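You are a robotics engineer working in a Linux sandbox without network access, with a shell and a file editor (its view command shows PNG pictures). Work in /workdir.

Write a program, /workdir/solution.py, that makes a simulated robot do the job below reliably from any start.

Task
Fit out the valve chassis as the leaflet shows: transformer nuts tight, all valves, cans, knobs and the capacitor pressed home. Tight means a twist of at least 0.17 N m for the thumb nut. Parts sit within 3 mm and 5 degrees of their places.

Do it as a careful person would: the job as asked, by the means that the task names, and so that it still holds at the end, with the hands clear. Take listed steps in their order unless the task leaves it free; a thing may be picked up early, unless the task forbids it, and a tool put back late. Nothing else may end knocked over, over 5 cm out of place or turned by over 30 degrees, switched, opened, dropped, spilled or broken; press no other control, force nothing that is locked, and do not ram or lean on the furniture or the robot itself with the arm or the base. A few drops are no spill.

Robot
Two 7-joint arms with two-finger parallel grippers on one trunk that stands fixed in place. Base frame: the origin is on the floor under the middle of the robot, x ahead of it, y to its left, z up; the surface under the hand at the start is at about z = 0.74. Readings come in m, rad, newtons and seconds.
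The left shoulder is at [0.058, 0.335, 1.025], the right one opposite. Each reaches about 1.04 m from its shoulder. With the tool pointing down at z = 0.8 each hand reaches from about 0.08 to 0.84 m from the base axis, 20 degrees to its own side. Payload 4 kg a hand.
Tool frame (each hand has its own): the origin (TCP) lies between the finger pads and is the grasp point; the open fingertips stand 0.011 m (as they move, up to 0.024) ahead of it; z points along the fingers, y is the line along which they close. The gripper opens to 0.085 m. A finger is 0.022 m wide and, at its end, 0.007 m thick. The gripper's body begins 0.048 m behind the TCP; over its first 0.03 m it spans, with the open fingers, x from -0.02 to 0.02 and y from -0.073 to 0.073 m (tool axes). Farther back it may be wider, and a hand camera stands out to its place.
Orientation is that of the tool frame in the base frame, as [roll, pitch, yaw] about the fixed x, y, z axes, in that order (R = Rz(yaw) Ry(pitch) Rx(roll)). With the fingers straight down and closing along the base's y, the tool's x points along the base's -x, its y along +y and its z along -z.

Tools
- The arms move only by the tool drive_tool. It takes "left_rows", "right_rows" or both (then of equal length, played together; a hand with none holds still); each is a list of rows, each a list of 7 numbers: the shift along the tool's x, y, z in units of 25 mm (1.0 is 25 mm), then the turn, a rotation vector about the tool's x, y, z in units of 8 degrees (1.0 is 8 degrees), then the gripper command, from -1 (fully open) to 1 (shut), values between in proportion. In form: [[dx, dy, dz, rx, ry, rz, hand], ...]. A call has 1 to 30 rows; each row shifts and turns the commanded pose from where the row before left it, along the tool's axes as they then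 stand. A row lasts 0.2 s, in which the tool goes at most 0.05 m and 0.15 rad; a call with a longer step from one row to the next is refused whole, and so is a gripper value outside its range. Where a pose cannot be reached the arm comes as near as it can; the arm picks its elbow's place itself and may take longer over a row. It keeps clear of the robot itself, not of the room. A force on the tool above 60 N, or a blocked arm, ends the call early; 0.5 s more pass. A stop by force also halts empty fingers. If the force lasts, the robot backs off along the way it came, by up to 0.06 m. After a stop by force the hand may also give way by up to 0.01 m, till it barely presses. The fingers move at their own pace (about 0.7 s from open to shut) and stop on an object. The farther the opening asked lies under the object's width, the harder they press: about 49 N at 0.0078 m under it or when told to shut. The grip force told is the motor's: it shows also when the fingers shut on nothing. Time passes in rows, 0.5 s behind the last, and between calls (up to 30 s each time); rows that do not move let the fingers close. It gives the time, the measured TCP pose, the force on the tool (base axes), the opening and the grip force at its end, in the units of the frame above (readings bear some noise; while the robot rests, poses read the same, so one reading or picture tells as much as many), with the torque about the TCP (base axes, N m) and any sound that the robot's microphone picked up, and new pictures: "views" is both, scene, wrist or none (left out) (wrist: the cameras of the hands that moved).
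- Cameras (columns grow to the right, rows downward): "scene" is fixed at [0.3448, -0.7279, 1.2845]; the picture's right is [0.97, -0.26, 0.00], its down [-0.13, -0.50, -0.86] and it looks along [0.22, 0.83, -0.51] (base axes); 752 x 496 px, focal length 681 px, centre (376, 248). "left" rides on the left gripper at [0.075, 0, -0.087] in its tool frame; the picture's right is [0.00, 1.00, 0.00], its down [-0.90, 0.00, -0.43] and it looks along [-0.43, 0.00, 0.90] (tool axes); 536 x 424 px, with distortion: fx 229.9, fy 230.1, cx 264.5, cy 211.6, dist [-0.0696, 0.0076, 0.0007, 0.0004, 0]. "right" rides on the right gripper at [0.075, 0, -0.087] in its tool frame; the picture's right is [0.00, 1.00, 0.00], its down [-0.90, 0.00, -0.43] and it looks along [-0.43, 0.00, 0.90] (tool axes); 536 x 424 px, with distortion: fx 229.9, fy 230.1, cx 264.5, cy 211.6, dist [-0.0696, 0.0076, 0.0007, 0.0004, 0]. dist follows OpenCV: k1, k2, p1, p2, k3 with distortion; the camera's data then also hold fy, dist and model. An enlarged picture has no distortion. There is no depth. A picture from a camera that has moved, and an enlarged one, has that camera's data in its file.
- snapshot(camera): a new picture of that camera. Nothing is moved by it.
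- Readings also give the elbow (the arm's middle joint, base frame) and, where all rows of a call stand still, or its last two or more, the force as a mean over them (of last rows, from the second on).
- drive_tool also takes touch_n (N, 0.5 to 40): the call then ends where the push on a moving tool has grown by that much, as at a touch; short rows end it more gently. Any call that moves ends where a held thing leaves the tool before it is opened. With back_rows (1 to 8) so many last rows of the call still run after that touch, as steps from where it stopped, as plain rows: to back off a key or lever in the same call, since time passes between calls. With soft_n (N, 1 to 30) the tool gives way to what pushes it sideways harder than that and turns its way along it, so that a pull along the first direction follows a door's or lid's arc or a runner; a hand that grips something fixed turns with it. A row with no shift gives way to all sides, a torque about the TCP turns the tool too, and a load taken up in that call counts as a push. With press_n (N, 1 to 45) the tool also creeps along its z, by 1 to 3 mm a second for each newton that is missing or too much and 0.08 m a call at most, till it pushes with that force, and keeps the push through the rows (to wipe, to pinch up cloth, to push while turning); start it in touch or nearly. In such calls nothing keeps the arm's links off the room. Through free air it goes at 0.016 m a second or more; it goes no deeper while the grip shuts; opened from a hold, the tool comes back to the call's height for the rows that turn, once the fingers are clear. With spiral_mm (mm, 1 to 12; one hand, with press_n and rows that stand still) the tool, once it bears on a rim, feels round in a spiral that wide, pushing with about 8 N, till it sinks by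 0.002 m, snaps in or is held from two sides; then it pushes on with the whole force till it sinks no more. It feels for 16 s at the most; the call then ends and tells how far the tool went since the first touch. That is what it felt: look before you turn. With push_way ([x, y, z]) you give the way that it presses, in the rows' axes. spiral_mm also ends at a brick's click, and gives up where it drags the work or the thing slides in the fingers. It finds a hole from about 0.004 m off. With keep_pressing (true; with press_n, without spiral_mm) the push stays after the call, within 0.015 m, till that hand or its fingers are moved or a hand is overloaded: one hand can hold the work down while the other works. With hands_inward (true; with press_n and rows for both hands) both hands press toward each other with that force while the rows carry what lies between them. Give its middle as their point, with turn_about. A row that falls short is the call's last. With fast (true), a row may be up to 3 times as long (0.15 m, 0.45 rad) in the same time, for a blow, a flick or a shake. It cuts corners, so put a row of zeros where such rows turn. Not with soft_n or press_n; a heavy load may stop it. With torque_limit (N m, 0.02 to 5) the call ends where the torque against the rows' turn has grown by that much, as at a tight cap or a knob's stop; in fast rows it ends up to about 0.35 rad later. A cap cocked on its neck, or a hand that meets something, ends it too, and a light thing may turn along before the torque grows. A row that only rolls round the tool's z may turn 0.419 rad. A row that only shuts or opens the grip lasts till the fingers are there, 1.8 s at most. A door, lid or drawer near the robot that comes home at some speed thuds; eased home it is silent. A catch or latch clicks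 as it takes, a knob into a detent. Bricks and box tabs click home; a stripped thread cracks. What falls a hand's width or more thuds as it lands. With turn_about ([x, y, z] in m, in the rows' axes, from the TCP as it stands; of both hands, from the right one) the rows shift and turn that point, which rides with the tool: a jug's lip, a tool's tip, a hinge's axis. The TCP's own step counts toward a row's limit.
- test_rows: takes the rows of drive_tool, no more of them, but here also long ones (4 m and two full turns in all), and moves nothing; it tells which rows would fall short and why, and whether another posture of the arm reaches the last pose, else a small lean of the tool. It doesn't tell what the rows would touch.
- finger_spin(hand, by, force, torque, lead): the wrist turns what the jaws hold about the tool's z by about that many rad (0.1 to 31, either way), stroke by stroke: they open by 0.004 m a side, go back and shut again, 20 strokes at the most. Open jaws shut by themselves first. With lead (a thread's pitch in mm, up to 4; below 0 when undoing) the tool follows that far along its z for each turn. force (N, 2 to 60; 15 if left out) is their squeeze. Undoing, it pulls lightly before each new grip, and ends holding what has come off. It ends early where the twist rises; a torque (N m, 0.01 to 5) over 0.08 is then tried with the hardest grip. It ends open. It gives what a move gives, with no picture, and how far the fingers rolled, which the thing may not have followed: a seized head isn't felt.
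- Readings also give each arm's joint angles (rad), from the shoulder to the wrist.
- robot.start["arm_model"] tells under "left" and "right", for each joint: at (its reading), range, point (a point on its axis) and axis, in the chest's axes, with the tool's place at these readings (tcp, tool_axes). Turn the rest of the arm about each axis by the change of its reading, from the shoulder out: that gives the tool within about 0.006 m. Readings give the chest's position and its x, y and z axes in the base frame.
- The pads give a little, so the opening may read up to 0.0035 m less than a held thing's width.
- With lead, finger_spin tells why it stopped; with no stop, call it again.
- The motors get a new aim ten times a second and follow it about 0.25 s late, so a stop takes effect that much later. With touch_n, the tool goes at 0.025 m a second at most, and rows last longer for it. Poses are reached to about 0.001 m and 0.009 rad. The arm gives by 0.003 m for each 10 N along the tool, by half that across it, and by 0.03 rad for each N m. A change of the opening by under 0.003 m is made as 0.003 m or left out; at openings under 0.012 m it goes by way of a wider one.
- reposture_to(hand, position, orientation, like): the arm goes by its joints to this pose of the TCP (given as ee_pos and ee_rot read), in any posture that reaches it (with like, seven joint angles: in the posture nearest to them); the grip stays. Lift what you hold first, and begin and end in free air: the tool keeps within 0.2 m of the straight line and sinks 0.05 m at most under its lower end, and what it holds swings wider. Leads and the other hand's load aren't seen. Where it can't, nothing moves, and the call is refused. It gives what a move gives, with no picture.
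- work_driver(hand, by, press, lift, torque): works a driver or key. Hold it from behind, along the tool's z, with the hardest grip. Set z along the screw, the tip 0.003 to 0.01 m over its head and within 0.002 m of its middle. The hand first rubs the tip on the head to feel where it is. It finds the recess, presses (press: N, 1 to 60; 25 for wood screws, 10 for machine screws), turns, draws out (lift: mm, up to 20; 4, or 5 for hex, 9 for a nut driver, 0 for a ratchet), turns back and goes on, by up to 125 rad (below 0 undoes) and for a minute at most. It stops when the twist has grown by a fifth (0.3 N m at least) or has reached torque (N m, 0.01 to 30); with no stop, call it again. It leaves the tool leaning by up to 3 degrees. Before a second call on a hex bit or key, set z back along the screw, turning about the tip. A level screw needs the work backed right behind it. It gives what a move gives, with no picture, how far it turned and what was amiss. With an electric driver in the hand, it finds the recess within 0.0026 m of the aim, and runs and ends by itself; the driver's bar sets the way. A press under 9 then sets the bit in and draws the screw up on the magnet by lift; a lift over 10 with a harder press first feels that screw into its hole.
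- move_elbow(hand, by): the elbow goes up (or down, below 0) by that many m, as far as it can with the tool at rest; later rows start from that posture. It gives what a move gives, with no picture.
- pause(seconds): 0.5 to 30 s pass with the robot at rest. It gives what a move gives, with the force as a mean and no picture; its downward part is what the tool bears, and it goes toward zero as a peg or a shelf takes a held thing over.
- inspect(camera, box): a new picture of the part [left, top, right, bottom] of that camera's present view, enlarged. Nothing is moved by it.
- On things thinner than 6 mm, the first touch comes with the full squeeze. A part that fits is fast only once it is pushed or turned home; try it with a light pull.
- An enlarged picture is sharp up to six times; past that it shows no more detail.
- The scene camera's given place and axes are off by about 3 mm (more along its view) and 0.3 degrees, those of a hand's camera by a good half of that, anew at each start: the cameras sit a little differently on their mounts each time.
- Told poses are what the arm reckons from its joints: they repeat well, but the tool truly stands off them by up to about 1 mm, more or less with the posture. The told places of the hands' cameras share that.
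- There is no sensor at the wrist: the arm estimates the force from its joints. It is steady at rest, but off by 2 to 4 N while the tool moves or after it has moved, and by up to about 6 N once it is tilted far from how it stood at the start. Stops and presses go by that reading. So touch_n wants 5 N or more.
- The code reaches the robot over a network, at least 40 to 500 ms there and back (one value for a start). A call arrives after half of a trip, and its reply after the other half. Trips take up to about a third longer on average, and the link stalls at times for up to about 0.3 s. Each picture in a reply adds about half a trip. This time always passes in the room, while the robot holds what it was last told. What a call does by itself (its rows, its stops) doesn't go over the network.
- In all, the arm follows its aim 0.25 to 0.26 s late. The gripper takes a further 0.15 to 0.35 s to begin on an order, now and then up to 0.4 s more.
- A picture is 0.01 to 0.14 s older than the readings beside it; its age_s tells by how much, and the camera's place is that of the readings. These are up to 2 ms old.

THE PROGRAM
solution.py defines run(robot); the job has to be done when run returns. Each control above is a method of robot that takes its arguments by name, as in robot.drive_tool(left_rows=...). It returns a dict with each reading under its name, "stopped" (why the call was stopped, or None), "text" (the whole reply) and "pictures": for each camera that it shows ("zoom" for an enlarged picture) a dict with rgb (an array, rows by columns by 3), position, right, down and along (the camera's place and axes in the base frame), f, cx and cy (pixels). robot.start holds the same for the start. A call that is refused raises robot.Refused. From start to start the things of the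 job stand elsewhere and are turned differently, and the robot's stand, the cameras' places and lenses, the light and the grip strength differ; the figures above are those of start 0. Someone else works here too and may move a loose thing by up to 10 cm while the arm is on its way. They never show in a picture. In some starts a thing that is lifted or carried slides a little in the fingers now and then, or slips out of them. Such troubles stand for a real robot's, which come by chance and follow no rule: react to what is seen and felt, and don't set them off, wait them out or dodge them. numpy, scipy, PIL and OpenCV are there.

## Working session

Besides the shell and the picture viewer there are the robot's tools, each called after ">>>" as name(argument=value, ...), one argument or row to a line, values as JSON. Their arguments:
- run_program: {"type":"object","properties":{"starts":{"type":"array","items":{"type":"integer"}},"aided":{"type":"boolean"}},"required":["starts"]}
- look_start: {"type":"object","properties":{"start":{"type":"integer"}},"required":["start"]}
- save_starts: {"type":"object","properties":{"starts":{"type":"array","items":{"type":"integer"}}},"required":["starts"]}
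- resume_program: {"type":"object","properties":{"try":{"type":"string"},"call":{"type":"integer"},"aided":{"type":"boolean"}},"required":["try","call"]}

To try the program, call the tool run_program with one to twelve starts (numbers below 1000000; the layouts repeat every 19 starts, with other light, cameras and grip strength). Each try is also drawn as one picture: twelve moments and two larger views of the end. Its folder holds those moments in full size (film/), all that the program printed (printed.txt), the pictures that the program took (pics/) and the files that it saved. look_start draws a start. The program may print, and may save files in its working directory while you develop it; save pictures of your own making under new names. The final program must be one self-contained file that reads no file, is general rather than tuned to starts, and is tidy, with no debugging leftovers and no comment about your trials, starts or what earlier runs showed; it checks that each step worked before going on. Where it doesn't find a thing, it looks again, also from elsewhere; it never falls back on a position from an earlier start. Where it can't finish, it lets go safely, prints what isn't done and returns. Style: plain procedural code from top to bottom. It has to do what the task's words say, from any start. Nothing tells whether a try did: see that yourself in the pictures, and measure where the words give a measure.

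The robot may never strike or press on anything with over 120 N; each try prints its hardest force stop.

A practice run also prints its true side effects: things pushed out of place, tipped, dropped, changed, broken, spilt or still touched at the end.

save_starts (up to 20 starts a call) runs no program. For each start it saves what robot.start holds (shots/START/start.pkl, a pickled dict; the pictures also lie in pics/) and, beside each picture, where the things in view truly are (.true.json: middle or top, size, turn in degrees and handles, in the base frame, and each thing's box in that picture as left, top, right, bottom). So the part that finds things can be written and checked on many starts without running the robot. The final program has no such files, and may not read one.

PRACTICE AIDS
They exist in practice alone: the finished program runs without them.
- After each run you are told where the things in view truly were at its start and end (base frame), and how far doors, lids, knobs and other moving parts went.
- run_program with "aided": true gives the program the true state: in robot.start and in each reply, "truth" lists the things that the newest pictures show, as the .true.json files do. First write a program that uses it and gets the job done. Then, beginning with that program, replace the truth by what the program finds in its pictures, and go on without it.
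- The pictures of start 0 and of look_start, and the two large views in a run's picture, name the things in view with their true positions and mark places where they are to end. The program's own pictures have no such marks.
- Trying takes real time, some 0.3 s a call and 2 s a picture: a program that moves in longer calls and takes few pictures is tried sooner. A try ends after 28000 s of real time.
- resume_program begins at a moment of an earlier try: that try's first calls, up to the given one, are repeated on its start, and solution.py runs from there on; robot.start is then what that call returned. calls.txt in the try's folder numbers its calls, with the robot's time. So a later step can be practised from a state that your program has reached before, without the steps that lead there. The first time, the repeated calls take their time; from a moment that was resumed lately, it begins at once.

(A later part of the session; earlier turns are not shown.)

>>> run_program(
  starts=[328,329,330,331],
  aided=true,
)

```text
start 328: the program ran to its end; ended at 612 s after 271 calls; force stops 0; side effects: none; picture: runs/036_start328/film.png
truly, at the start (base frame, m): valve chassis middle [0.499, 0.186, 0.785], turned 80.0 degrees; mains transformer middle [0.722, 0.63, 0.758], turned -38.0 degrees; small valve middle [0.57, -0.307, 0.749], turned 157.0 degrees; small valve middle [0.67, 0.072, 0.749], turned 130.0 degrees; small valve middle [0.652, 0.012, 0.749], turned 66.0 degrees; tall valve middle [0.492, -0.013, 0.751], turned -88.0 degrees; tall valve middle [0.726, 0.161, 0.751], turned 36.0 degrees; tall valve middle [0.831, -0.216, 0.751], turned 46.0 degrees; large valve middle [0.83, -0.292, 0.755], turned -40.0 degrees;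 copper coil can middle [0.645, 0.129, 0.753], turned 31.0 degrees; copper coil can middle [0.68, 0.461, 0.753], turned -177.0 degrees; smoothing capacitor middle [0.665, 0.539, 0.755], turned -23.0 degrees; screening can middle [0.353, -0.038, 0.753], turned -18.0 degrees; screening can middle [0.655, -0.369, 0.753], turned 81.0 degrees; screening can middle [0.767, -0.038, 0.753], turned 63.0 degrees; control knob middle [0.651, 0.222, 0.749], turned -141.0 degrees
truly, at the end (base frame, m): valve chassis middle [0.499, 0.186, 0.785], turned 79.0 degrees; mains transformer middle [0.722, 0.63, 0.758], turned -38.0 degrees; small valve middle [0.57, -0.307, 0.749], turned 157.0 degrees; small valve middle [0.494, 0.146, 0.813], turned 161.0 degrees; small valve middle [0.652, 0.012, 0.749], turned 66.0 degrees; tall valve middle [0.492, -0.013, 0.751], turned -88.0 degrees; tall valve middle [0.726, 0.161, 0.751], turned 36.0 degrees; tall valve middle [0.831, -0.216, 0.751], turned 46.0 degrees; large valve middle [0.83, -0.292, 0.755], turned -40.0 degrees; copper coil can middle [0.645, 0.129, 0.753], turned 31.0 degrees; copper coil can middle [0.501, 0.186, 0.816], turned -5.0 degrees; smoothing capacitor middle [0.532, 0.07, 0.82], turned -19.0 degrees; screening can middle [0.347, -0.056, 0.753], turned -108.0 degrees; screening can middle [0.494, 0.146, 0.816], turned -115.0 degrees; screening can middle [0.381, 0.008, 0.753], turned 161.0 degrees; control knob middle [0.651, 0.222, 0.749], turned -141.0 degrees
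Setback: the capacitor is held the wrong way up.
Setback: the screening can is held the wrong way up.
Setback: the coil can is held the wrong way up.

start 329: the program ran to its end; ended at 635 s after 299 calls; force stops 0; side effects: none; picture: runs/036_start329/film.png
truly, at the start (base frame, m): valve chassis middle [0.519, 0.024, 0.785], turned -3.0 degrees; mains transformer middle [0.846, 0.338, 0.758], turned 90.0 degrees; small valve middle [0.659, -0.169, 0.749], turned 101.0 degrees; small valve middle [0.477, -0.116, 0.749], turned -175.0 degrees; small valve middle [0.495, -0.217, 0.749], turned -42.0 degrees; tall valve middle [0.593, -0.461, 0.751], turned 32.0 degrees; tall valve middle [0.699, -0.427, 0.751], turned -139.0 degrees; tall valve middle [0.495, -0.27, 0.751], turned 145.0 degrees; large valve middle [0.769, -0.176, 0.755], turned 27.0 degrees; copper coil can middle [0.514, 0.315, 0.753], turned 88.0 degrees; copper coil can middle [0.485, 0.185, 0.753], turned 57.0 degrees; smoothing capacitor middle [0.371, 0.236, 0.755], turned -135.0 degrees; screening can middle [0.831, -0.334, 0.753], turned -48.0 degrees; screening can middle [0.717, -0.306, 0.753], turned 161.0 degrees; screening can middle [0.738, -0.08, 0.753], turned 157.0 degrees; control knob middle [0.769, 0.009, 0.749], turned -29.0 degrees
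truly, at the end (base frame, m): valve chassis middle [0.519, 0.024, 0.785], turned -3.0 degrees; mains transformer middle [0.846, 0.338, 0.758], turned 90.0 degrees; small valve middle [0.479, 0.024, 0.813], turned -100.0 degrees; small valve middle [0.477, -0.116, 0.749], turned -175.0 degrees; small valve middle [0.495, -0.217, 0.749], turned -42.0 degrees; tall valve middle [0.593, -0.461, 0.751], turned 32.0 degrees; tall valve middle [0.699, -0.427, 0.751], turned -139.0 degrees; tall valve middle [0.495, -0.27, 0.751], turned 145.0 degrees; large valve middle [0.769, -0.176, 0.755], turned 27.0 degrees; copper coil can middle [0.518, 0.022, 0.816], turned -8.0 degrees; copper coil can middle [0.485, 0.185, 0.753], turned 57.0 degrees; smoothing capacitor middle [0.408, -0.025, 0.82], turned -13.0 degrees; screening can middle [0.479, 0.024, 0.816], turned 0.0 degrees; screening can middle [0.717, -0.306, 0.753], turned 161.0 degrees; screening can middle [0.738, -0.08, 0.753], turned 157.0 degrees; control knob middle [0.769, 0.009, 0.749], turned -29.0 degrees
Setback: the capacitor is held the wrong way up.
Setback: the screening can is held the wrong way up.
Setback: the screening can is no longer where it was.
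Setback: the coil can is held the wrong way up.

start 330: the program ran to its end; ended at 507 s after 268 calls; force stops 0; side effects: none; picture: runs/036_start330/film.png
truly, at the start (base frame, m): valve chassis middle [0.514, 0.19, 0.785], turned -3.0 degrees; mains transformer middle [0.745, 0.612, 0.758], turned -2.0 degrees; small valve middle [0.555, 0.061, 0.749], turned 50.0 degrees; small valve middle [0.486, -0.133, 0.749], turned 118.0 degrees; small valve middle [0.699, -0.213, 0.749], turned -18.0 degrees; tall valve middle [0.739, -0.041, 0.751], turned 79.0 degrees; tall valve middle [0.551, -0.32, 0.751], turned -23.0 degrees; tall valve middle [0.501, -0.066, 0.751], turned 60.0 degrees; large valve middle [0.853, -0.223, 0.755], turned -138.0 degrees; copper coil can middle [0.483, 0.349, 0.753], turned -15.0 degrees; copper coil can middle [0.707, 0.238, 0.753], turned -106.0 degrees; smoothing capacitor middle [0.673, 0.524, 0.755], turned -35.0 degrees; screening can middle [0.616, 0.039, 0.753], turned 71.0 degrees; screening can middle [0.825, -0.126, 0.753], turned 41.0 degrees; screening can middle [0.618, -0.346, 0.753], turned -49.0 degrees; control knob middle [0.737, 0.35, 0.749], turned -79.0 degrees
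truly, at the end (base frame, m): valve chassis middle [0.514, 0.19, 0.785], turned -3.0 degrees; mains transformer middle [0.745, 0.612, 0.758], turned -2.0 degrees; small valve middle [0.474, 0.19, 0.813], turned -86.0 degrees; small valve middle [0.486, -0.133, 0.749], turned 118.0 degrees; small valve middle [0.699, -0.213, 0.749], turned -18.0 degrees; tall valve middle [0.739, -0.041, 0.751], turned 79.0 degrees; tall valve middle [0.551, -0.32, 0.751], turned -23.0 degrees; tall valve middle [0.501, -0.066, 0.751], turned 60.0 degrees; large valve middle [0.853, -0.223, 0.755], turned -138.0 degrees; copper coil can middle [0.514, 0.188, 0.816], turned 86.0 degrees; copper coil can middle [0.707, 0.238, 0.753], turned -106.0 degrees; smoothing capacitor middle [0.403, 0.142, 0.82], turned 73.0 degrees; screening can middle [0.474, 0.19, 0.816], turned -49.0 degrees; screening can middle [0.825, -0.126, 0.753], turned 41.0 degrees; screening can middle [0.618, -0.346, 0.753], turned -49.0 degrees; control knob middle [0.737, 0.35, 0.749], turned -79.0 degrees
Setback: the capacitor is held the wrong way up.
Setback: the screening can is held the wrong way up.
Setback: the coil can is held the wrong way up.

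start 331: the program ran to its end; ended at 531 s after 272 calls; force stops 0; side effects: none; picture: runs/036_start331/film.png
truly, at the start (base frame, m): valve chassis middle [0.59, 0.0, 0.785], turned -90.0 degrees; mains transformer middle [0.708, 0.21, 0.758], turned -154.0 degrees; small valve middle [0.725, -0.153, 0.749], turned -34.0 degrees; small valve middle [0.751, -0.298, 0.749], turned -12.0 degrees; small valve middle [0.711, -0.328, 0.749], turned -38.0 degrees; tall valve middle [0.747, -0.429, 0.751], turned 155.0 degrees; tall valve middle [0.762, -0.04, 0.751], turned 8.0 degrees; tall valve middle [0.8, -0.269, 0.751], turned 161.0 degrees; large valve middle [0.373, -0.309, 0.755], turned -26.0 degrees; copper coil can middle [0.521, 0.204, 0.753], turned -29.0 degrees; copper coil can middle [0.517, 0.45, 0.753], turned 175.0 degrees; smoothing capacitor middle [0.716, 0.32, 0.755], turned -10.0 degrees; screening can middle [0.737, 0.051, 0.753], turned 93.0 degrees; screening can middle [0.747, -0.1, 0.753], turned -77.0 degrees; screening can middle [0.751, -0.353, 0.753], turned 10.0 degrees; control knob middle [0.752, 0.381, 0.749], turned -47.0 degrees
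truly, at the end (base frame, m): valve chassis middle [0.59, 0.0, 0.785], turned -90.0 degrees; mains transformer middle [0.708, 0.21, 0.758], turned -154.0 degrees; small valve middle [0.588, 0.04, 0.813], turned -98.0 degrees; small valve middle [0.751, -0.298, 0.749], turned -12.0 degrees; small valve middle [0.711, -0.328, 0.749], turned -38.0 degrees; tall valve middle [0.747, -0.429, 0.751], turned 155.0 degrees; tall valve middle [0.762, -0.04, 0.751], turned 8.0 degrees; tall valve middle [0.8, -0.269, 0.751], turned 161.0 degrees; large valve middle [0.373, -0.309, 0.755], turned -26.0 degrees; copper coil can middle [0.521, 0.204, 0.753], turned -29.0 degrees; copper coil can middle [0.588, 0.0, 0.816], turned -3.0 degrees; smoothing capacitor middle [0.536, 0.108, 0.82], turned 56.0 degrees; screening can middle [0.737, 0.051, 0.753], turned 93.0 degrees; screening can middle [0.747, -0.1, 0.753], turned -77.0 degrees; screening can middle [0.588, 0.04, 0.816], turned -21.0 degrees; control knob middle [0.752, 0.381, 0.749], turned -47.0 degrees
Setback: the capacitor is held the wrong way up.
Setback: the screening can is held the wrong way up.
Setback: the coil can is held the wrong way up.
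```

```bash
cd /workdir && echo '{}' > exp/cfg.json && ./build.sh src/90_run.py exp/dev.py && cat exp/dev.py && cat tmp/sum.sh
```

```text
# ================= development harness
import os,pickle,time,traceback,json
np.set_printoptions(suppress=True,linewidth=250,precision=4,legacy='1.25')
START=int(os.getcwd().rsplit('start',1)[1].split('_')[0]) if 'start' in os.getcwd() else 0
CFG=json.load(open('/workdir/exp/cfg.json'))
MINE=CFG.get(str(START),CFG.get('all',{}))
if 'steps' in MINE: STEPS=[STEPS[i] for i in MINE['steps']]
if 'weak' in MINE: GRIP_SHARE=MINE['weak']
if 'slant' in MINE: PRESS_SLANT=MINE['slant']
LOG=open('log.txt','w');T0=time.time();JOB=[None]
DROPPED=set();_rs=np.random.RandomState(START);PLAN=[('hand_over' if _rs.rand()<.3 else 'approach',_rs.uniform(.35,1.1)) for _ in range(18)]
def log(*a): print(*a,file=LOG,flush=True)
BASE={'stopped','text','time_s','truth','pictures','chest position','chest axes'}|{h+k for h in HANDS for k in ('_ee_pos','_ee_rot','_force','_wrist_torque','_width','_grip_force','_joint angles','_elbow')}
class Spy:
    def __init__(s,r): s.r=r;s.start=r.start;s.Refused=r.Refused;s.n=0;s.last=r.start
    def __getattr__(s,name):
        def call(**k):
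            fn='>'.join(f.name for f in traceback.extract_stack()[:-1] if f.name in OURS and f.name not in('run','drive','glide','send','fit_part','call','install'))
            job=JOB[0];drop=None
            if name=='drive_tool' and MINE.get('drops') and job and 'travel' in fn and len(job.fitted) not in DROPPED:
                phase,frac=PLAN[len(job.fitted)];h=[h for h in HANDS if job.hold[h] and h+'_rows' in k]
                if h and (phase in fn or 'approach' in fn):
                    h=h[0];DROPPED.add(len(job.fitted));rows=k[h+'_rows'];cut=max(int(frac*len(rows))-2,0);g=1-2*(s.last[h+'_width']+.014)/.085
                    for a in [a for a in k if a.endswith('t_rows')]: k[a]=(k[a]+[[0]*6+k[a][-1][6:]]*4)[:cut+4]
                    k[h+'_rows']=k[h+'_rows'][:cut]+[r[:6]+[max(g,-1)] for r in k[h+'_rows'][cut:]];drop=h;log('--- INJECTED DROP',fn,cut,len(rows))
            try: r=getattr(s.r,name)(**k);s.n+=1
            except s.Refused as e: log('REFUSED',name,fn,e);raise
            if drop: r['stopped']='the held thing left the tool'
            if name=='inspect':
                pickle.dump(dict(r['pictures']['zoom'],hand=k['camera'],fn=fn),open(f'pic{s.n:03d}.pkl','wb'));log(s.n,fn,'PIC',k['camera']);r.get('truth') and pickle.dump(r['truth'],open(f'truth{s.n:03d}.pkl','wb'));return r
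            hs=[h for h in HANDS if h+'_rows' in k or k.get('hand')==h];opt={a:b for a,b in k.items() if 'rows' not in a and a not in('views','push_way','hand')}
            log(s.n,round(r['time_s'],1),fn,name[:5],max([len(k[a]) for a in k if a.endswith('t_rows')]+[0]),opt or '',*[f"{h[0].upper()} {np.array(r[h+'_ee_pos'])} F{r[h+'_force']} w{r[h+'_width']} g{r[h+'_grip_force']} J{np.round(r[h+'_joint angles'],2)}" for h in hs],
                ('STOP '+r['stopped'][-70:]) if r['stopped'] else '',{a:r[a] for a in r if a not in BASE and 'allow' not in a and 'mean' not in a} or '')
            s.last=r;return r
        return call
OURS={n for n,f in list(globals().items()) if callable(f) and getattr(f,'__module__',None)==run.__module__}
def state(job): return {k:v for k,v in job.__dict__.items() if k not in('robot','now')}
def wrap(name,before=None,after=None):
    f=globals()[name]
    def w(*a,**k):
        if before: before(*a,**k)
        r=f(*a,**k)
        if after: after(r,*a,**k)
        return r
    globals()[name]=w
def brief(p): return f"{p.kind} {p.centre} ax{np.round(p.axes[:,2],2)} fit {p.fit:.2f}"
def b_fit(job,kind,place):
    JOB[0]=job
    log('=== STEP',len(job.fitted),kind,'call',job.robot.n,'real',round(time.time()-T0));d=state(job);d['views']=[];pickle.dump(d,open(f'state{job.robot.n:03d}.pkl','wb'))
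wrap('fit_part',b_fit)
def a_survey(r,job):
    log('chassis',job.chassis.centre,np.degrees(turn_vector(job.chassis.axes)[2]),'mount',job.mount,'wall',job.wall,[(f.kind,round(f.fit,2)) for f in job.furniture]);[log('  ',brief(p)) for p in job.loose]
    pickle.dump(state(job),open(f'survey{job.robot.n:03d}.pkl','wb'))
wrap('survey',None,a_survey)
wrap('find_parts',lambda job,views:setattr(job,'views',views))
wrap('look_closely',lambda job,hand,p:log('  before',brief(p)),lambda r,job,hand,p:log('  after ',brief(p)))
wrap('pick',None,lambda p,job,*a:log('  picked',p.hand,'cost',round(p.cost,1),'way',round(p.way.cost,1),'aside',p.aside,'hold',brief(p.hold),'recv',p.receiving and brief(p.receiving)))
wrap('approach',None,lambda r,job,*a:log('  home',r[0],'chassis',job.chassis.centre,round(np.degrees(turn_vector(job.chassis.axes)[2]),2)))
_Ti=Trouble.__init__
Trouble.__init__=lambda s,m:(log('!!! TROUBLE',m),_Ti(s,m))[1]
if 'load' in MINE:
    _survey=survey
    def survey(job):
        if MINE.get('load'):
            job.__dict__.update(pickle.load(open(MINE.pop('load'),'rb')));job.aim={h:pose_of(job,h) for h in HANDS}
        else: _survey(job)
if MINE.get('capsize'):
    _fp=fit_part;TODO=dict(MINE['capsize']);_bs=base_shows
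    def fit_part(job,kind,place):
        global base_shows
        if TODO.get(kind):
            TODO[kind]-=1;parts=[p for p in job.loose if p.kind==kind];p=next((p for p in parts if capsized(p)),parts[0]);p.axes=flipped(p).axes;log('--- CAPSIZING',brief(p))
            job.loose=[q for q in job.loose if q.kind!=kind or q is p];base_shows=lambda *a:not _bs(*a)
        elif kind in TODO and any(capsized(p) or p.axes[2,2]<-.5 for p in job.loose if p.kind==kind): job.loose=[q for q in job.loose if q.kind!=kind or capsized(q) or q.axes[2,2]<-.5]
        try: _fp(job,kind,place)
        finally: base_shows=_bs
_run=run
def run(robot):
    try: _run(Spy(robot))
    except Exception: traceback.print_exc(limit=-4,file=LOG);LOG.flush();raise
    log('END real',round(time.time()-T0))
# sum.sh RUNPREFIX: compact summary of harness logs
for d in /workdir/runs/$1_*; do echo "== $(basename $d)"; awk '/^=== STEP/{step=$3; if(n>1||hard)printf "[%s presses %d%s] ",last,n,hard?" HARD":""; n=0;hard=0;last=$3" "$4} /press>push/{n++} /press_harder/{hard=1} /^[0-9]+ [0-9]/{c=$1;t=$2} /TROUBLE/{printf "\n  step %s call %s t %s: %s\n",last,c,t,$0} /^END/{print "\n  "$0" sim "t} /Traceback|Error/{print}' $d/log.txt | grep -v '^$'; done
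```

>>> run_program(
  starts=[332,333,334,335,336,337,338,339,340,341,342,343],
  aided=true,
)

```text
start 332: the program ran to its end; ended at 1237 s after 445 calls; force stops 0; side effects: none; picture: runs/037_start332/film.png
truly, at the start (base frame, m): valve chassis middle [0.558, 0.105, 0.785], turned -99.0 degrees; mains transformer middle [0.759, 0.478, 0.758], turned -23.0 degrees; small valve middle [0.719, -0.045, 0.749], turned 99.0 degrees; small valve middle [0.77, -0.335, 0.749], turned 61.0 degrees; small valve middle [0.499, -0.239, 0.749], turned -87.0 degrees; tall valve middle [0.838, -0.3, 0.751], turned 7.0 degrees; tall valve middle [0.733, 0.067, 0.751], turned -18.0 degrees; tall valve middle [0.753, -0.142, 0.751], turned -79.0 degrees; large valve middle [0.494, -0.295, 0.755], turned 88.0 degrees; copper coil can middle [0.728, 0.231, 0.753], turned 75.0 degrees; copper coil can middle [0.491, 0.442, 0.753], turned 16.0 degrees; smoothing capacitor middle [0.668, 0.369, 0.755], turned -65.0 degrees; screening can middle [0.689, -0.105, 0.753], turned 64.0 degrees; screening can middle [0.786, -0.198, 0.753], turned 167.0 degrees; screening can middle [0.785, -0.275, 0.753], turned -10.0 degrees; control knob middle [0.585, 0.558, 0.749], turned 104.0 degrees
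truly, at the end (base frame, m): valve chassis middle [0.558, 0.105, 0.785], turned -99.0 degrees; mains transformer middle [0.599, 0.208, 0.804], turned 81.0 degrees; small valve middle [0.55, 0.066, 0.813], turned -81.0 degrees; small valve middle [0.562, 0.145, 0.813], turned -92.0 degrees; tall valve middle [0.591, -0.021, 0.824], turned -110.0 degrees; tall valve middle [0.599, 0.028, 0.824], turned 162.0 degrees; tall valve middle [0.606, 0.077, 0.824], turned -121.0 degrees; large valve middle [0.615, 0.135, 0.832], turned -136.0 degrees; copper coil can middle [0.556, 0.105, 0.816], turned 157.0 degrees; copper coil can middle [0.544, 0.026, 0.816], turned 141.0 degrees; smoothing capacitor middle [0.52, 0.22, 0.82], turned 141.0 degrees; screening can middle [0.538, -0.013, 0.816], turned 84.0 degrees; screening can middle [0.562, 0.145, 0.816], turned -113.0 degrees; screening can middle [0.55, 0.066, 0.816], turned -102.0 degrees; control knob middle [0.498, 0.094, 0.799], turned 71.0 degrees; control knob middle [0.486, 0.015, 0.799], turned -84.0 degrees
Setback: the screening can is no longer where it was.

start 333: the program ran to its end; ended at 1190 s after 411 calls; force stops 0; side effects: none; picture: runs/037_start333/film.png
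truly, at the start (base frame, m): valve chassis middle [0.467, 0.119, 0.785], turned 49.0 degrees; mains transformer middle [0.67, 0.511, 0.758], turned 90.0 degrees; small valve middle [0.706, -0.346, 0.749], turned 91.0 degrees; small valve middle [0.709, -0.003, 0.749], turned 63.0 degrees; small valve middle [0.758, -0.303, 0.749], turned 65.0 degrees; tall valve middle [0.748, -0.185, 0.751], turned -133.0 degrees; tall valve middle [0.487, -0.267, 0.751], turned -146.0 degrees; tall valve middle [0.633, -0.373, 0.751], turned -163.0 degrees; large valve middle [0.842, -0.218, 0.755], turned 134.0 degrees; copper coil can middle [0.862, 0.419, 0.753], turned -27.0 degrees; copper coil can middle [0.689, 0.306, 0.753], turned 123.0 degrees; smoothing capacitor middle [0.478, 0.542, 0.755], turned 42.0 degrees; screening can middle [0.731, 0.153, 0.753], turned -75.0 degrees; screening can middle [0.471, -0.102, 0.753], turned 93.0 degrees; screening can middle [0.704, -0.249, 0.769], turned -97.0 degrees; control knob middle [0.716, 0.413, 0.749], turned -75.0 degrees
truly, at the end (base frame, m): valve chassis middle [0.467, 0.119, 0.785], turned 49.0 degrees; mains transformer middle [0.377, 0.054, 0.804], turned 49.0 degrees; small valve middle [0.442, 0.088, 0.813], turned -93.0 degrees; small valve middle [0.547, 0.209, 0.813], turned -69.0 degrees; small valve middle [0.494, 0.148, 0.813], turned -94.0 degrees; tall valve middle [0.473, 0.206, 0.824], turned -64.0 degrees; tall valve middle [0.506, 0.244, 0.824], turned -62.0 degrees; tall valve middle [0.44, 0.169, 0.824], turned -64.0 degrees; large valve middle [0.403, 0.125, 0.832], turned -93.0 degrees; copper coil can middle [0.521, 0.179, 0.816], turned -86.0 degrees; copper coil can middle [0.468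, 0.118, 0.816], turned 167.0 degrees; smoothing capacitor middle [0.437, 0.002, 0.82], turned 139.0 degrees; screening can middle [0.547, 0.209, 0.816], turned 168.0 degrees; screening can middle [0.494, 0.148, 0.816], turned -115.0 degrees; screening can middle [0.442, 0.088, 0.816], turned -84.0 degrees; control knob middle [0.523, 0.097, 0.799], turned -112.0 degrees

start 334: the program ran to its end; ended at 1130 s after 410 calls; force stops 0; side effects: none; picture: runs/037_start334/film.png
truly, at the start (base frame, m): valve chassis middle [0.528, 0.115, 0.785], turned -65.0 degrees; mains transformer middle [0.756, 0.463, 0.758], turned 178.0 degrees; small valve middle [0.688, -0.177, 0.749], turned 79.0 degrees; small valve middle [0.753, -0.198, 0.749], turned -91.0 degrees; small valve middle [0.482, -0.288, 0.749], turned 132.0 degrees; tall valve middle [0.744, -0.28, 0.751], turned 74.0 degrees; tall valve middle [0.738, -0.114, 0.751], turned 176.0 degrees; tall valve middle [0.729, -0.327, 0.751], turned 133.0 degrees; large valve middle [0.506, -0.384, 0.755], turned 120.0 degrees; copper coil can middle [0.795, 0.365, 0.753], turned -121.0 degrees; copper coil can middle [0.674, 0.521, 0.753], turned 72.0 degrees; smoothing capacitor middle [0.516, 0.571, 0.755], turned 88.0 degrees; screening can middle [0.828, -0.164, 0.753], turned -132.0 degrees; screening can middle [0.73, 0.029, 0.753], turned 168.0 degrees; screening can middle [0.741, -0.38, 0.753], turned 135.0 degrees; control knob middle [0.715, 0.143, 0.749], turned -50.0 degrees
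truly, at the end (base frame, m): valve chassis middle [0.528, 0.115, 0.785], turned -64.0 degrees; mains transformer middle [0.506, 0.223, 0.804], turned -65.0 degrees; small valve middle [0.509, 0.15, 0.813], turned -73.0 degrees; small valve middle [0.543, 0.078, 0.813], turned -73.0 degrees; small valve middle [0.578, 0.005, 0.813], turned -87.0 degrees; tall valve middle [0.584, 0.119, 0.824], turned -133.0 degrees; tall valve middle [0.627, 0.029, 0.824], turned -114.0 degrees; tall valve middle [0.605, 0.074, 0.824], turned -87.0 degrees; large valve middle [0.559, 0.171, 0.832], turned -87.0 degrees; copper coil can middle [0.561, 0.042, 0.816], turned -173.0 degrees; copper coil can middle [0.526, 0.114, 0.816], turned -126.0 degrees; smoothing capacitor middle [0.433, 0.189, 0.82], turned 146.0 degrees; screening can middle [0.543, 0.078, 0.816], turned -93.0 degrees; screening can middle [0.578, 0.005, 0.816], turned 129.0 degrees; screening can middle [0.509, 0.15, 0.816], turned -110.0 degrees; control knob middle [0.52, 0.0, 0.799], turned -45.0 degrees

start 335: the program ran to its end; ended at 1158 s after 419 calls; force stops 0; side effects: none; picture: runs/037_start335/film.png
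truly, at the start (base frame, m): valve chassis middle [0.572, 0.131, 0.785], turned -177.0 degrees; mains transformer middle [0.788, 0.356, 0.758], turned 110.0 degrees; small valve middle [0.736, -0.289, 0.749], turned 76.0 degrees; small valve middle [0.554, -0.338, 0.749], turned 111.0 degrees; small valve middle [0.639, -0.394, 0.749], turned 68.0 degrees; tall valve middle [0.748, -0.158, 0.751], turned 88.0 degrees; tall valve middle [0.524, -0.056, 0.751], turned -135.0 degrees; tall valve middle [0.757, -0.231, 0.751], turned -101.0 degrees; large valve middle [0.735, -0.071, 0.755], turned 133.0 degrees; copper coil can middle [0.852, 0.515, 0.753], turned 22.0 degrees; copper coil can middle [0.883, 0.42, 0.753], turned 122.0 degrees; smoothing capacitor middle [0.469, 0.473, 0.755], turned -167.0 degrees; screening can middle [0.492, -0.156, 0.753], turned 68.0 degrees; screening can middle [0.797, -0.412, 0.753], turned 60.0 degrees; screening can middle [0.84, -0.277, 0.753], turned -81.0 degrees; control knob middle [0.696, 0.461, 0.749], turned 106.0 degrees
truly, at the end (base frame, m): valve chassis middle [0.572, 0.131, 0.785], turned -177.0 degrees; mains transformer middle [0.682, 0.112, 0.804], turned 3.0 degrees; small valve middle [0.612, 0.135, 0.813], turned -124.0 degrees; small valve middle [0.532, 0.131, 0.813], turned -94.0 degrees; small valve middle [0.452, 0.127, 0.813], turned -95.0 degrees; tall valve middle [0.455, 0.073, 0.824], turned -80.0 degrees; tall valve middle [0.555, 0.078, 0.824], turned -94.0 degrees; tall valve middle [0.505, 0.076, 0.824], turned -95.0 degrees; large valve middle [0.613, 0.082, 0.832], turned -106.0 degrees; copper coil can middle [0.572, 0.133, 0.816], turned 111.0 degrees; copper coil can middle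 [0.492, 0.129, 0.816], turned 52.0 degrees; smoothing capacitor middle [0.676, 0.191, 0.82], turned 124.0 degrees; screening can middle [0.612, 0.135, 0.816], turned -147.0 degrees; screening can middle [0.532, 0.131, 0.816], turned -151.0 degrees; screening can middle [0.452, 0.127, 0.816], turned -124.0 degrees; control knob middle [0.549, 0.187, 0.799], turned 39.0 degrees

start 336: the program ran to its end; ended at 1476 s after 515 calls; force stops 0; side effects: none; picture: runs/037_start336/film.png
truly, at the start (base frame, m): valve chassis middle [0.59, 0.0, 0.785], turned -90.0 degrees; mains transformer middle [0.702, 0.471, 0.758], turned 108.0 degrees; small valve middle [0.746, -0.099, 0.749], turned -145.0 degrees; small valve middle [0.791, -0.381, 0.749], turned 85.0 degrees; small valve middle [0.478, -0.273, 0.749], turned 108.0 degrees; tall valve middle [0.718, 0.091, 0.751], turned 120.0 degrees; tall valve middle [0.685, -0.44, 0.751], turned -149.0 degrees; tall valve middle [0.479, -0.187, 0.751], turned -125.0 degrees; large valve middle [0.391, -0.234, 0.755], turned 167.0 degrees; copper coil can middle [0.684, 0.254, 0.753], turned 39.0 degrees; copper coil can middle [0.499, 0.415, 0.753], turned 89.0 degrees; smoothing capacitor middle [0.372, 0.369, 0.755], turned 60.0 degrees; screening can middle [0.724, -0.201, 0.753], turned -35.0 degrees; screening can middle [0.717, -0.386, 0.753], turned -8.0 degrees; screening can middle [0.869, -0.382, 0.753], turned 9.0 degrees; control knob middle [0.405, 0.255, 0.749], turned 97.0 degrees
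truly, at the end (base frame, m): valve chassis middle [0.59, 0.0, 0.785], turned -90.0 degrees; mains transformer middle [0.616, 0.108, 0.804], turned 90.0 degrees; small valve middle [0.588, -0.12, 0.813], turned 127.0 degrees; small valve middle [0.588, 0.04, 0.813], turned -97.0 degrees; tall valve middle [0.642, -0.07, 0.824], turned 150.0 degrees; tall valve middle [0.642, -0.119, 0.824], turned -112.0 degrees; tall valve middle [0.642, -0.02, 0.824], turned 158.0 degrees; large valve middle [0.641, 0.038, 0.832], turned -98.0 degrees; copper coil can middle [0.588, 0.0, 0.816], turned -149.0 degrees; copper coil can middle [0.588, -0.08, 0.816], turned 150.0 degrees; smoothing capacitor middle [0.535, 0.108, 0.82], turned -102.0 degrees; screening can middle [0.588, -0.04, 0.816], turned -120.0 degrees; screening can middle [0.588, 0.04, 0.816], turned -120.0 degrees; screening can middle [0.588, -0.12, 0.816], turned 104.0 degrees; control knob middle [0.533, -0.02, 0.799], turned 77.0 degrees; control knob middle [0.533, -0.1, 0.799], turned 11.0 degrees
Setback: the jaws did not close on a capacitor.
Setback: something is in the way of the fingers.

start 337: the program ran to its end; ended at 1236 s after 443 calls; force stops 0; side effects: none; picture: runs/037_start337/film.png
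truly, at the start (base frame, m): valve chassis middle [0.498, 0.107, 0.785], turned -6.0 degrees; mains transformer middle [0.477, 0.299, 0.758], turned -29.0 degrees; small valve middle [0.489, -0.059, 0.749], turned 159.0 degrees; small valve middle [0.607, -0.333, 0.749], turned 100.0 degrees; small valve middle [0.585, -0.022, 0.749], turned 64.0 degrees; tall valve middle [0.804, -0.168, 0.751], turned 87.0 degrees; tall valve middle [0.694, -0.323, 0.751], turned -87.0 degrees; tall valve middle [0.755, -0.209, 0.751], turned 13.0 degrees; large valve middle [0.798, -0.078, 0.755], turned 98.0 degrees; copper coil can middle [0.48, 0.533, 0.753], turned -143.0 degrees; copper coil can middle [0.743, 0.118, 0.753], turned 145.0 degrees; smoothing capacitor middle [0.473, 0.631, 0.755], turned 36.0 degrees; screening can middle [0.404, -0.071, 0.753], turned 169.0 degrees; screening can middle [0.699, -0.123, 0.769], turned -98.0 degrees; screening can middle [0.747, -0.004, 0.753], turned -48.0 degrees; control knob middle [0.691, 0.565, 0.749], turned 99.0 degrees
truly, at the end (base frame, m): valve chassis middle [0.498, 0.108, 0.785], turned -6.0 degrees; mains transformer middle [0.393, 0.146, 0.804], turned 174.0 degrees; small valve middle [0.537, 0.102, 0.813], turned -88.0 degrees; small valve middle [0.458, 0.11, 0.813], turned -134.0 degrees; small valve middle [0.617, 0.093, 0.813], turned -119.0 degrees; tall valve middle [0.622, 0.147, 0.824], turned -88.0 degrees; tall valve middle [0.523, 0.158, 0.824], turned -89.0 degrees; tall valve middle [0.572, 0.152, 0.824], turned -90.0 degrees; large valve middle [0.465, 0.164, 0.832], turned -89.0 degrees; copper coil can middle [0.498, 0.106, 0.816], turned 114.0 degrees; copper coil can middle [0.577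, 0.097, 0.816], turned 53.0 degrees; smoothing capacitor middle [0.385, 0.066, 0.82], turned 143.0 degrees; screening can middle [0.537, 0.102, 0.816], turned 144.0 degrees; screening can middle [0.458, 0.11, 0.816], turned -55.0 degrees; screening can middle [0.617, 0.093, 0.816], turned -129.0 degrees; control knob middle [0.591, 0.04, 0.799], turned 104.0 degrees

start 338: the program ran to its end; ended at 1480 s after 479 calls; force stops 0; side effects: none; picture: runs/037_start338/film.png
truly, at the start (base frame, m): valve chassis middle [0.593, 0.096, 0.785], turned -90.0 degrees; mains transformer middle [0.719, 0.457, 0.758], turned -85.0 degrees; small valve middle [0.497, -0.141, 0.749], turned 179.0 degrees; small valve middle [0.638, -0.397, 0.749], turned -157.0 degrees; small valve middle [0.675, -0.144, 0.749], turned 168.0 degrees; tall valve middle [0.513, -0.261, 0.751], turned 175.0 degrees; tall valve middle [0.733, -0.103, 0.751], turned -63.0 degrees; tall valve middle [0.705, -0.372, 0.751], turned -47.0 degrees; large valve middle [0.342, -0.091, 0.755], turned -170.0 degrees; copper coil can middle [0.464, 0.505, 0.753], turned 133.0 degrees; copper coil can middle [0.485, 0.3, 0.753], turned -4.0 degrees; smoothing capacitor middle [0.655, 0.328, 0.755], turned 117.0 degrees; screening can middle [0.914, -0.147, 0.753], turned 131.0 degrees; screening can middle [0.812, -0.152, 0.769], turned -114.0 degrees; screening can middle [0.778, -0.225, 0.753], turned 87.0 degrees; control knob middle [0.74, 0.229, 0.749], turned 18.0 degrees
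truly, at the end (base frame, m): valve chassis middle [0.593, 0.096, 0.785], turned -90.0 degrees; mains transformer middle [0.619, 0.203, 0.804], turned -90.0 degrees; small valve middle [0.591, 0.056, 0.813], turned -96.0 degrees; small valve middle [0.591, -0.024, 0.813], turned -98.0 degrees; tall valve middle [0.645, -0.024, 0.824], turned 147.0 degrees; tall valve middle [0.645, 0.026, 0.824], turned -113.0 degrees; tall valve middle [0.644, 0.076, 0.824], turned -113.0 degrees; large valve middle [0.644, 0.134, 0.832], turned -83.0 degrees; copper coil can middle [0.591, 0.016, 0.816], turned 150.0 degrees; copper coil can middle [0.591, 0.096, 0.816], turned 149.0 degrees; smoothing capacitor middle [0.538, 0.203, 0.82], turned 129.0 degrees; screening can middle [0.591, -0.024, 0.816], turned -121.0 degrees; screening can middle [0.591, 0.136, 0.816], turned -75.0 degrees; screening can middle [0.591, 0.056, 0.816], turned -127.0 degrees; control knob middle [0.536, -0.004, 0.799], turned 0.0 degrees; control knob middle [0.536, 0.076, 0.799], turned 147.0 degrees
Setback: the nut slipped out of the fingers.

start 339: the program ran to its end; ended at 1308 s after 477 calls; force stops 0; side effects: none; picture: runs/037_start339/film.png
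truly, at the start (base frame, m): valve chassis middle [0.478, 0.227, 0.785], turned 18.0 degrees; mains transformer middle [0.756, 0.637, 0.758], turned -86.0 degrees; small valve middle [0.739, 0.077, 0.749], turned 93.0 degrees; small valve middle [0.762, -0.24, 0.749], turned -153.0 degrees; small valve middle [0.721, -0.224, 0.749], turned 129.0 degrees; tall valve middle [0.503, -0.075, 0.751], turned 171.0 degrees; tall valve middle [0.767, -0.105, 0.751], turned -125.0 degrees; tall valve middle [0.696, 0.031, 0.751], turned 111.0 degrees; large valve middle [0.516, -0.274, 0.755], turned -134.0 degrees; copper coil can middle [0.677, 0.523, 0.753], turned -28.0 degrees; copper coil can middle [0.416, 0.577, 0.753], turned -128.0 degrees; smoothing capacitor middle [0.38, 0.453, 0.755], turned -32.0 degrees; screening can middle [0.792, -0.003, 0.753], turned -24.0 degrees; screening can middle [0.697, 0.146, 0.753], turned -60.0 degrees; screening can middle [0.71, -0.12, 0.753], turned 27.0 degrees; control knob middle [0.444, 0.381, 0.749], turned 173.0 degrees
truly, at the end (base frame, m): valve chassis middle [0.478, 0.227, 0.785], turned 18.0 degrees; mains transformer middle [0.367, 0.219, 0.804], turned 18.0 degrees; small valve middle [0.516, 0.237, 0.813], turned -79.0 degrees; small valve middle [0.592, 0.262, 0.813], turned -95.0 degrees; tall valve middle [0.481, 0.283, 0.824], turned -91.0 degrees; tall valve middle [0.575, 0.313, 0.824], turned -65.0 degrees; tall valve middle [0.528, 0.298, 0.824], turned 155.0 degrees; large valve middle [0.425, 0.265, 0.832], turned -79.0 degrees; copper coil can middle [0.478, 0.225, 0.816], turned 132.0 degrees; copper coil can middle [0.554, 0.25, 0.816], turned 138.0 degrees; smoothing capacitor middle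 [0.391, 0.143, 0.82], turned 137.0 degrees; screening can middle [0.592, 0.262, 0.816], turned -117.0 degrees; screening can middle [0.516, 0.237, 0.816], turned 153.0 degrees; screening can middle [0.44, 0.213, 0.816], turned -132.0 degrees; control knob middle [0.59, 0.203, 0.799], turned 121.0 degrees; control knob middle [0.514, 0.179, 0.799], turned 131.0 degrees
Setback: the small valve is no longer where it was.

start 340: the program ran to its end; ended at 1268 s after 458 calls; force stops 0; side effects: none; picture: runs/037_start340/film.png
truly, at the start (base frame, m): valve chassis middle [0.533, 0.15, 0.785], turned 179.0 degrees; mains transformer middle [0.856, 0.422, 0.758], turned -12.0 degrees; small valve middle [0.541, -0.247, 0.749], turned -14.0 degrees; small valve middle [0.749, -0.049, 0.749], turned 168.0 degrees; small valve middle [0.73, 0.023, 0.749], turned -48.0 degrees; tall valve middle [0.641, -0.023, 0.751], turned -22.0 degrees; tall valve middle [0.682, 0.041, 0.751], turned 124.0 degrees; tall valve middle [0.746, -0.159, 0.751], turned -88.0 degrees; large valve middle [0.477, -0.381, 0.755], turned -76.0 degrees; copper coil can middle [0.638, 0.296, 0.753], turned 44.0 degrees; copper coil can middle [0.732, 0.3, 0.753], turned 131.0 degrees; smoothing capacitor middle [0.614, 0.566, 0.755], turned 4.0 degrees; screening can middle [0.513, -0.008, 0.753], turned -26.0 degrees; screening can middle [0.419, -0.054, 0.753], turned 43.0 degrees; screening can middle [0.894, -0.235, 0.753], turned 158.0 degrees; control knob middle [0.427, 0.364, 0.749], turned 162.0 degrees
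truly, at the end (base frame, m): valve chassis middle [0.533, 0.15, 0.785], turned 179.0 degrees; mains transformer middle [0.641, 0.122, 0.804], turned -1.0 degrees; small valve middle [0.413, 0.155, 0.813], turned -115.0 degrees; small valve middle [0.493, 0.153, 0.813], turned -97.0 degrees; tall valve middle [0.512, 0.099, 0.824], turned -99.0 degrees; tall valve middle [0.412, 0.101, 0.824], turned 156.0 degrees; tall valve middle [0.462, 0.1, 0.824], turned -100.0 degrees; large valve middle [0.57, 0.097, 0.832], turned -99.0 degrees; copper coil can middle [0.453, 0.154, 0.816], turned 59.0 degrees; copper coil can middle [0.533, 0.152, 0.816], turned 118.0 degrees; smoothing capacitor middle [0.642, 0.202, 0.82], turned 135.0 degrees; screening can middle [0.573, 0.151, 0.816], turned -151.0 degrees; screening can middle [0.493, 0.153, 0.816], turned 149.0 degrees; screening can middle [0.413, 0.155, 0.816], turned -136.0 degrees; control knob middle [0.514, 0.208, 0.799], turned -149.0 degrees; control knob middle [0.434, 0.21, 0.799], turned 53.0 degrees

start 341: the program ran to its end; ended at 1243 s after 476 calls; force stops 0; side effects: none; picture: runs/037_start341/film.png
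truly, at the start (base frame, m): valve chassis middle [0.558, -0.012, 0.785], turned -1.0 degrees; mains transformer middle [0.662, 0.139, 0.758], turned -10.0 degrees; small valve middle [0.786, -0.412, 0.749], turned -64.0 degrees; small valve middle [0.853, -0.354, 0.749], turned 161.0 degrees; small valve middle [0.755, -0.36, 0.749], turned 134.0 degrees; tall valve middle [0.768, -0.028, 0.751], turned -118.0 degrees; tall valve middle [0.656, -0.482, 0.751], turned -77.0 degrees; tall valve middle [0.68, -0.335, 0.785], turned -90.0 degrees; large valve middle [0.484, -0.303, 0.755], turned 121.0 degrees; copper coil can middle [0.445, 0.136, 0.753], turned -153.0 degrees; copper coil can middle [0.746, 0.397, 0.753], turned 55.0 degrees; smoothing capacitor middle [0.785, 0.277, 0.755], turned -22.0 degrees; screening can middle [0.782, -0.313, 0.753], turned -168.0 degrees; screening can middle [0.671, -0.143, 0.753], turned -156.0 degrees; screening can middle [0.785, -0.202, 0.753], turned -87.0 degrees; control knob middle [0.509, 0.368, 0.749], turned 64.0 degrees
truly, at the end (base frame, m): valve chassis middle [0.557, -0.012, 0.785], turned -1.0 degrees; mains transformer middle [0.45, 0.017, 0.804], turned 179.0 degrees; small valve middle [0.517, -0.013, 0.813], turned -129.0 degrees; small valve middle [0.677, -0.017, 0.813], turned 132.0 degrees; small valve middle [0.597, -0.015, 0.813], turned -98.0 degrees; tall valve middle [0.629, 0.038, 0.824], turned -99.0 degrees; tall valve middle [0.578, 0.039, 0.824], turned -72.0 degrees; large valve middle [0.521, 0.041, 0.832], turned -99.0 degrees; copper coil can middle [0.637, -0.016, 0.816], turned -121.0 degrees; copper coil can middle [0.557, -0.014, 0.816], turned 119.0 degrees; smoothing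 capacitor middle [0.448, -0.064, 0.82], turned 131.0 degrees; screening can middle [0.517, -0.013, 0.816], turned -151.0 degrees; screening can middle [0.597, -0.015, 0.816], turned -151.0 degrees; screening can middle [0.677, -0.017, 0.816], turned -125.0 degrees; control knob middle [0.656, -0.071, 0.799], turned 97.0 degrees; control knob middle [0.576, -0.07, 0.799], turned 62.0 degrees
Setback: the small valve is no longer where it was.

start 342: the program ran to its end; ended at 1415 s after 499 calls; force stops 1, the hardest at 60 N; side effects: none; picture: runs/037_start342/film.png
truly, at the start (base frame, m): valve chassis middle [0.501, 0.113, 0.785], turned -25.0 degrees; mains transformer middle [0.465, 0.385, 0.758], turned 105.0 degrees; small valve middle [0.691, -0.149, 0.749], turned -67.0 degrees; small valve middle [0.557, -0.062, 0.749], turned -121.0 degrees; small valve middle [0.492, -0.157, 0.749], turned 144.0 degrees; tall valve middle [0.636, -0.053, 0.751], turned 53.0 degrees; tall valve middle [0.769, 0.176, 0.751], turned -60.0 degrees; tall valve middle [0.749, -0.289, 0.751], turned 79.0 degrees; large valve middle [0.707, -0.202, 0.755], turned -34.0 degrees; copper coil can middle [0.594, 0.305, 0.753], turned -7.0 degrees; copper coil can middle [0.527, 0.346, 0.753], turned -176.0 degrees; smoothing capacitor middle [0.688, 0.335, 0.755], turned 72.0 degrees; screening can middle [0.755, -0.054, 0.753], turned 115.0 degrees; screening can middle [0.824, -0.148, 0.753], turned -110.0 degrees; screening can middle [0.724, 0.049, 0.753], turned 45.0 degrees; control knob middle [0.821, 0.428, 0.749], turned -37.0 degrees
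truly, at the end (base frame, m): valve chassis middle [0.495, 0.12, 0.785], turned -24.0 degrees; mains transformer middle [0.407, 0.188, 0.804], turned 156.0 degrees; small valve middle [0.603, 0.069, 0.813], turned -137.0 degrees; small valve middle [0.53, 0.102, 0.813], turned 137.0 degrees; small valve middle [0.458, 0.135, 0.813], turned 163.0 degrees; tall valve middle [0.625, 0.118, 0.824], turned -103.0 degrees; tall valve middle [0.579, 0.138, 0.824], turned -110.0 degrees; tall valve middle [0.533, 0.159, 0.824], turned -94.0 degrees; large valve middle [0.481, 0.183, 0.832], turned 179.0 degrees; copper coil can middle [0.494, 0.118, 0.816], turned 104.0 degrees; copper coil can middle [0.567, 0.085, 0.816], turned -155.0 degrees; smoothing capacitor middle [0.374, 0.115, 0.82], turned 146.0 degrees; screening can middle [0.53, 0.102, 0.816], turned 127.0 degrees; screening can middle [0.603, 0.069, 0.816], turned -149.0 degrees; screening can middle [0.457, 0.135, 0.816], turned 132.0 degrees; control knob middle [0.562, 0.027, 0.799], turned -27.0 degrees
Setback: the nut did not run down its stud.

start 343: the program ran to its end; ended at 1198 s after 459 calls; force stops 0; side effects: none; picture: runs/037_start343/film.png
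truly, at the start (base frame, m): valve chassis middle [0.495, 0.169, 0.785], turned 6.0 degrees; mains transformer middle [0.744, 0.549, 0.758], turned 105.0 degrees; small valve middle [0.618, -0.305, 0.749], turned 53.0 degrees; small valve middle [0.781, -0.007, 0.749], turned -94.0 degrees; small valve middle [0.785, -0.235, 0.749], turned 27.0 degrees; tall valve middle [0.535, -0.308, 0.751], turned -122.0 degrees; tall valve middle [0.704, -0.236, 0.751], turned -101.0 degrees; tall valve middle [0.487, -0.031, 0.751], turned -112.0 degrees; large valve middle [0.4, -0.117, 0.755], turned -84.0 degrees; copper coil can middle [0.478, 0.433, 0.753], turned 34.0 degrees; copper coil can middle [0.724, 0.232, 0.753], turned -10.0 degrees; smoothing capacitor middle [0.689, 0.425, 0.755], turned -84.0 degrees; screening can middle [0.723, -0.341, 0.753], turned -126.0 degrees; screening can middle [0.492, -0.131, 0.753], turned 143.0 degrees; screening can middle [0.724, -0.157, 0.753], turned -143.0 degrees; control knob middle [0.5, 0.346, 0.749], turned -28.0 degrees
truly, at the end (base frame, m): valve chassis middle [0.494, 0.169, 0.785], turned 6.0 degrees; mains transformer middle [0.384, 0.184, 0.804], turned -174.0 degrees; small valve middle [0.455, 0.163, 0.813], turned -119.0 degrees; small valve middle [0.614, 0.18, 0.813], turned -95.0 degrees; tall valve middle [0.608, 0.234, 0.824], turned -89.0 degrees; tall valve middle [0.509, 0.223, 0.824], turned -76.0 degrees; tall valve middle [0.558, 0.228, 0.824], turned -76.0 degrees; large valve middle [0.451, 0.216, 0.832], turned 164.0 degrees; copper coil can middle [0.574, 0.176, 0.816], turned 126.0 degrees; copper coil can middle [0.495, 0.167, 0.816], turned 125.0 degrees; smoothing capacitor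 middle [0.393, 0.104, 0.82], turned 141.0 degrees; screening can middle [0.534, 0.171, 0.816], turned -159.0 degrees; screening can middle [0.455, 0.163, 0.816], turned 156.0 degrees; screening can middle [0.614, 0.18, 0.816], turned -128.0 degrees; control knob middle [0.6, 0.123, 0.799], turned -51.0 degrees; control knob middle [0.52, 0.114, 0.799], turned -145.0 degrees
Setback: the jaws did not close on a nut.
```

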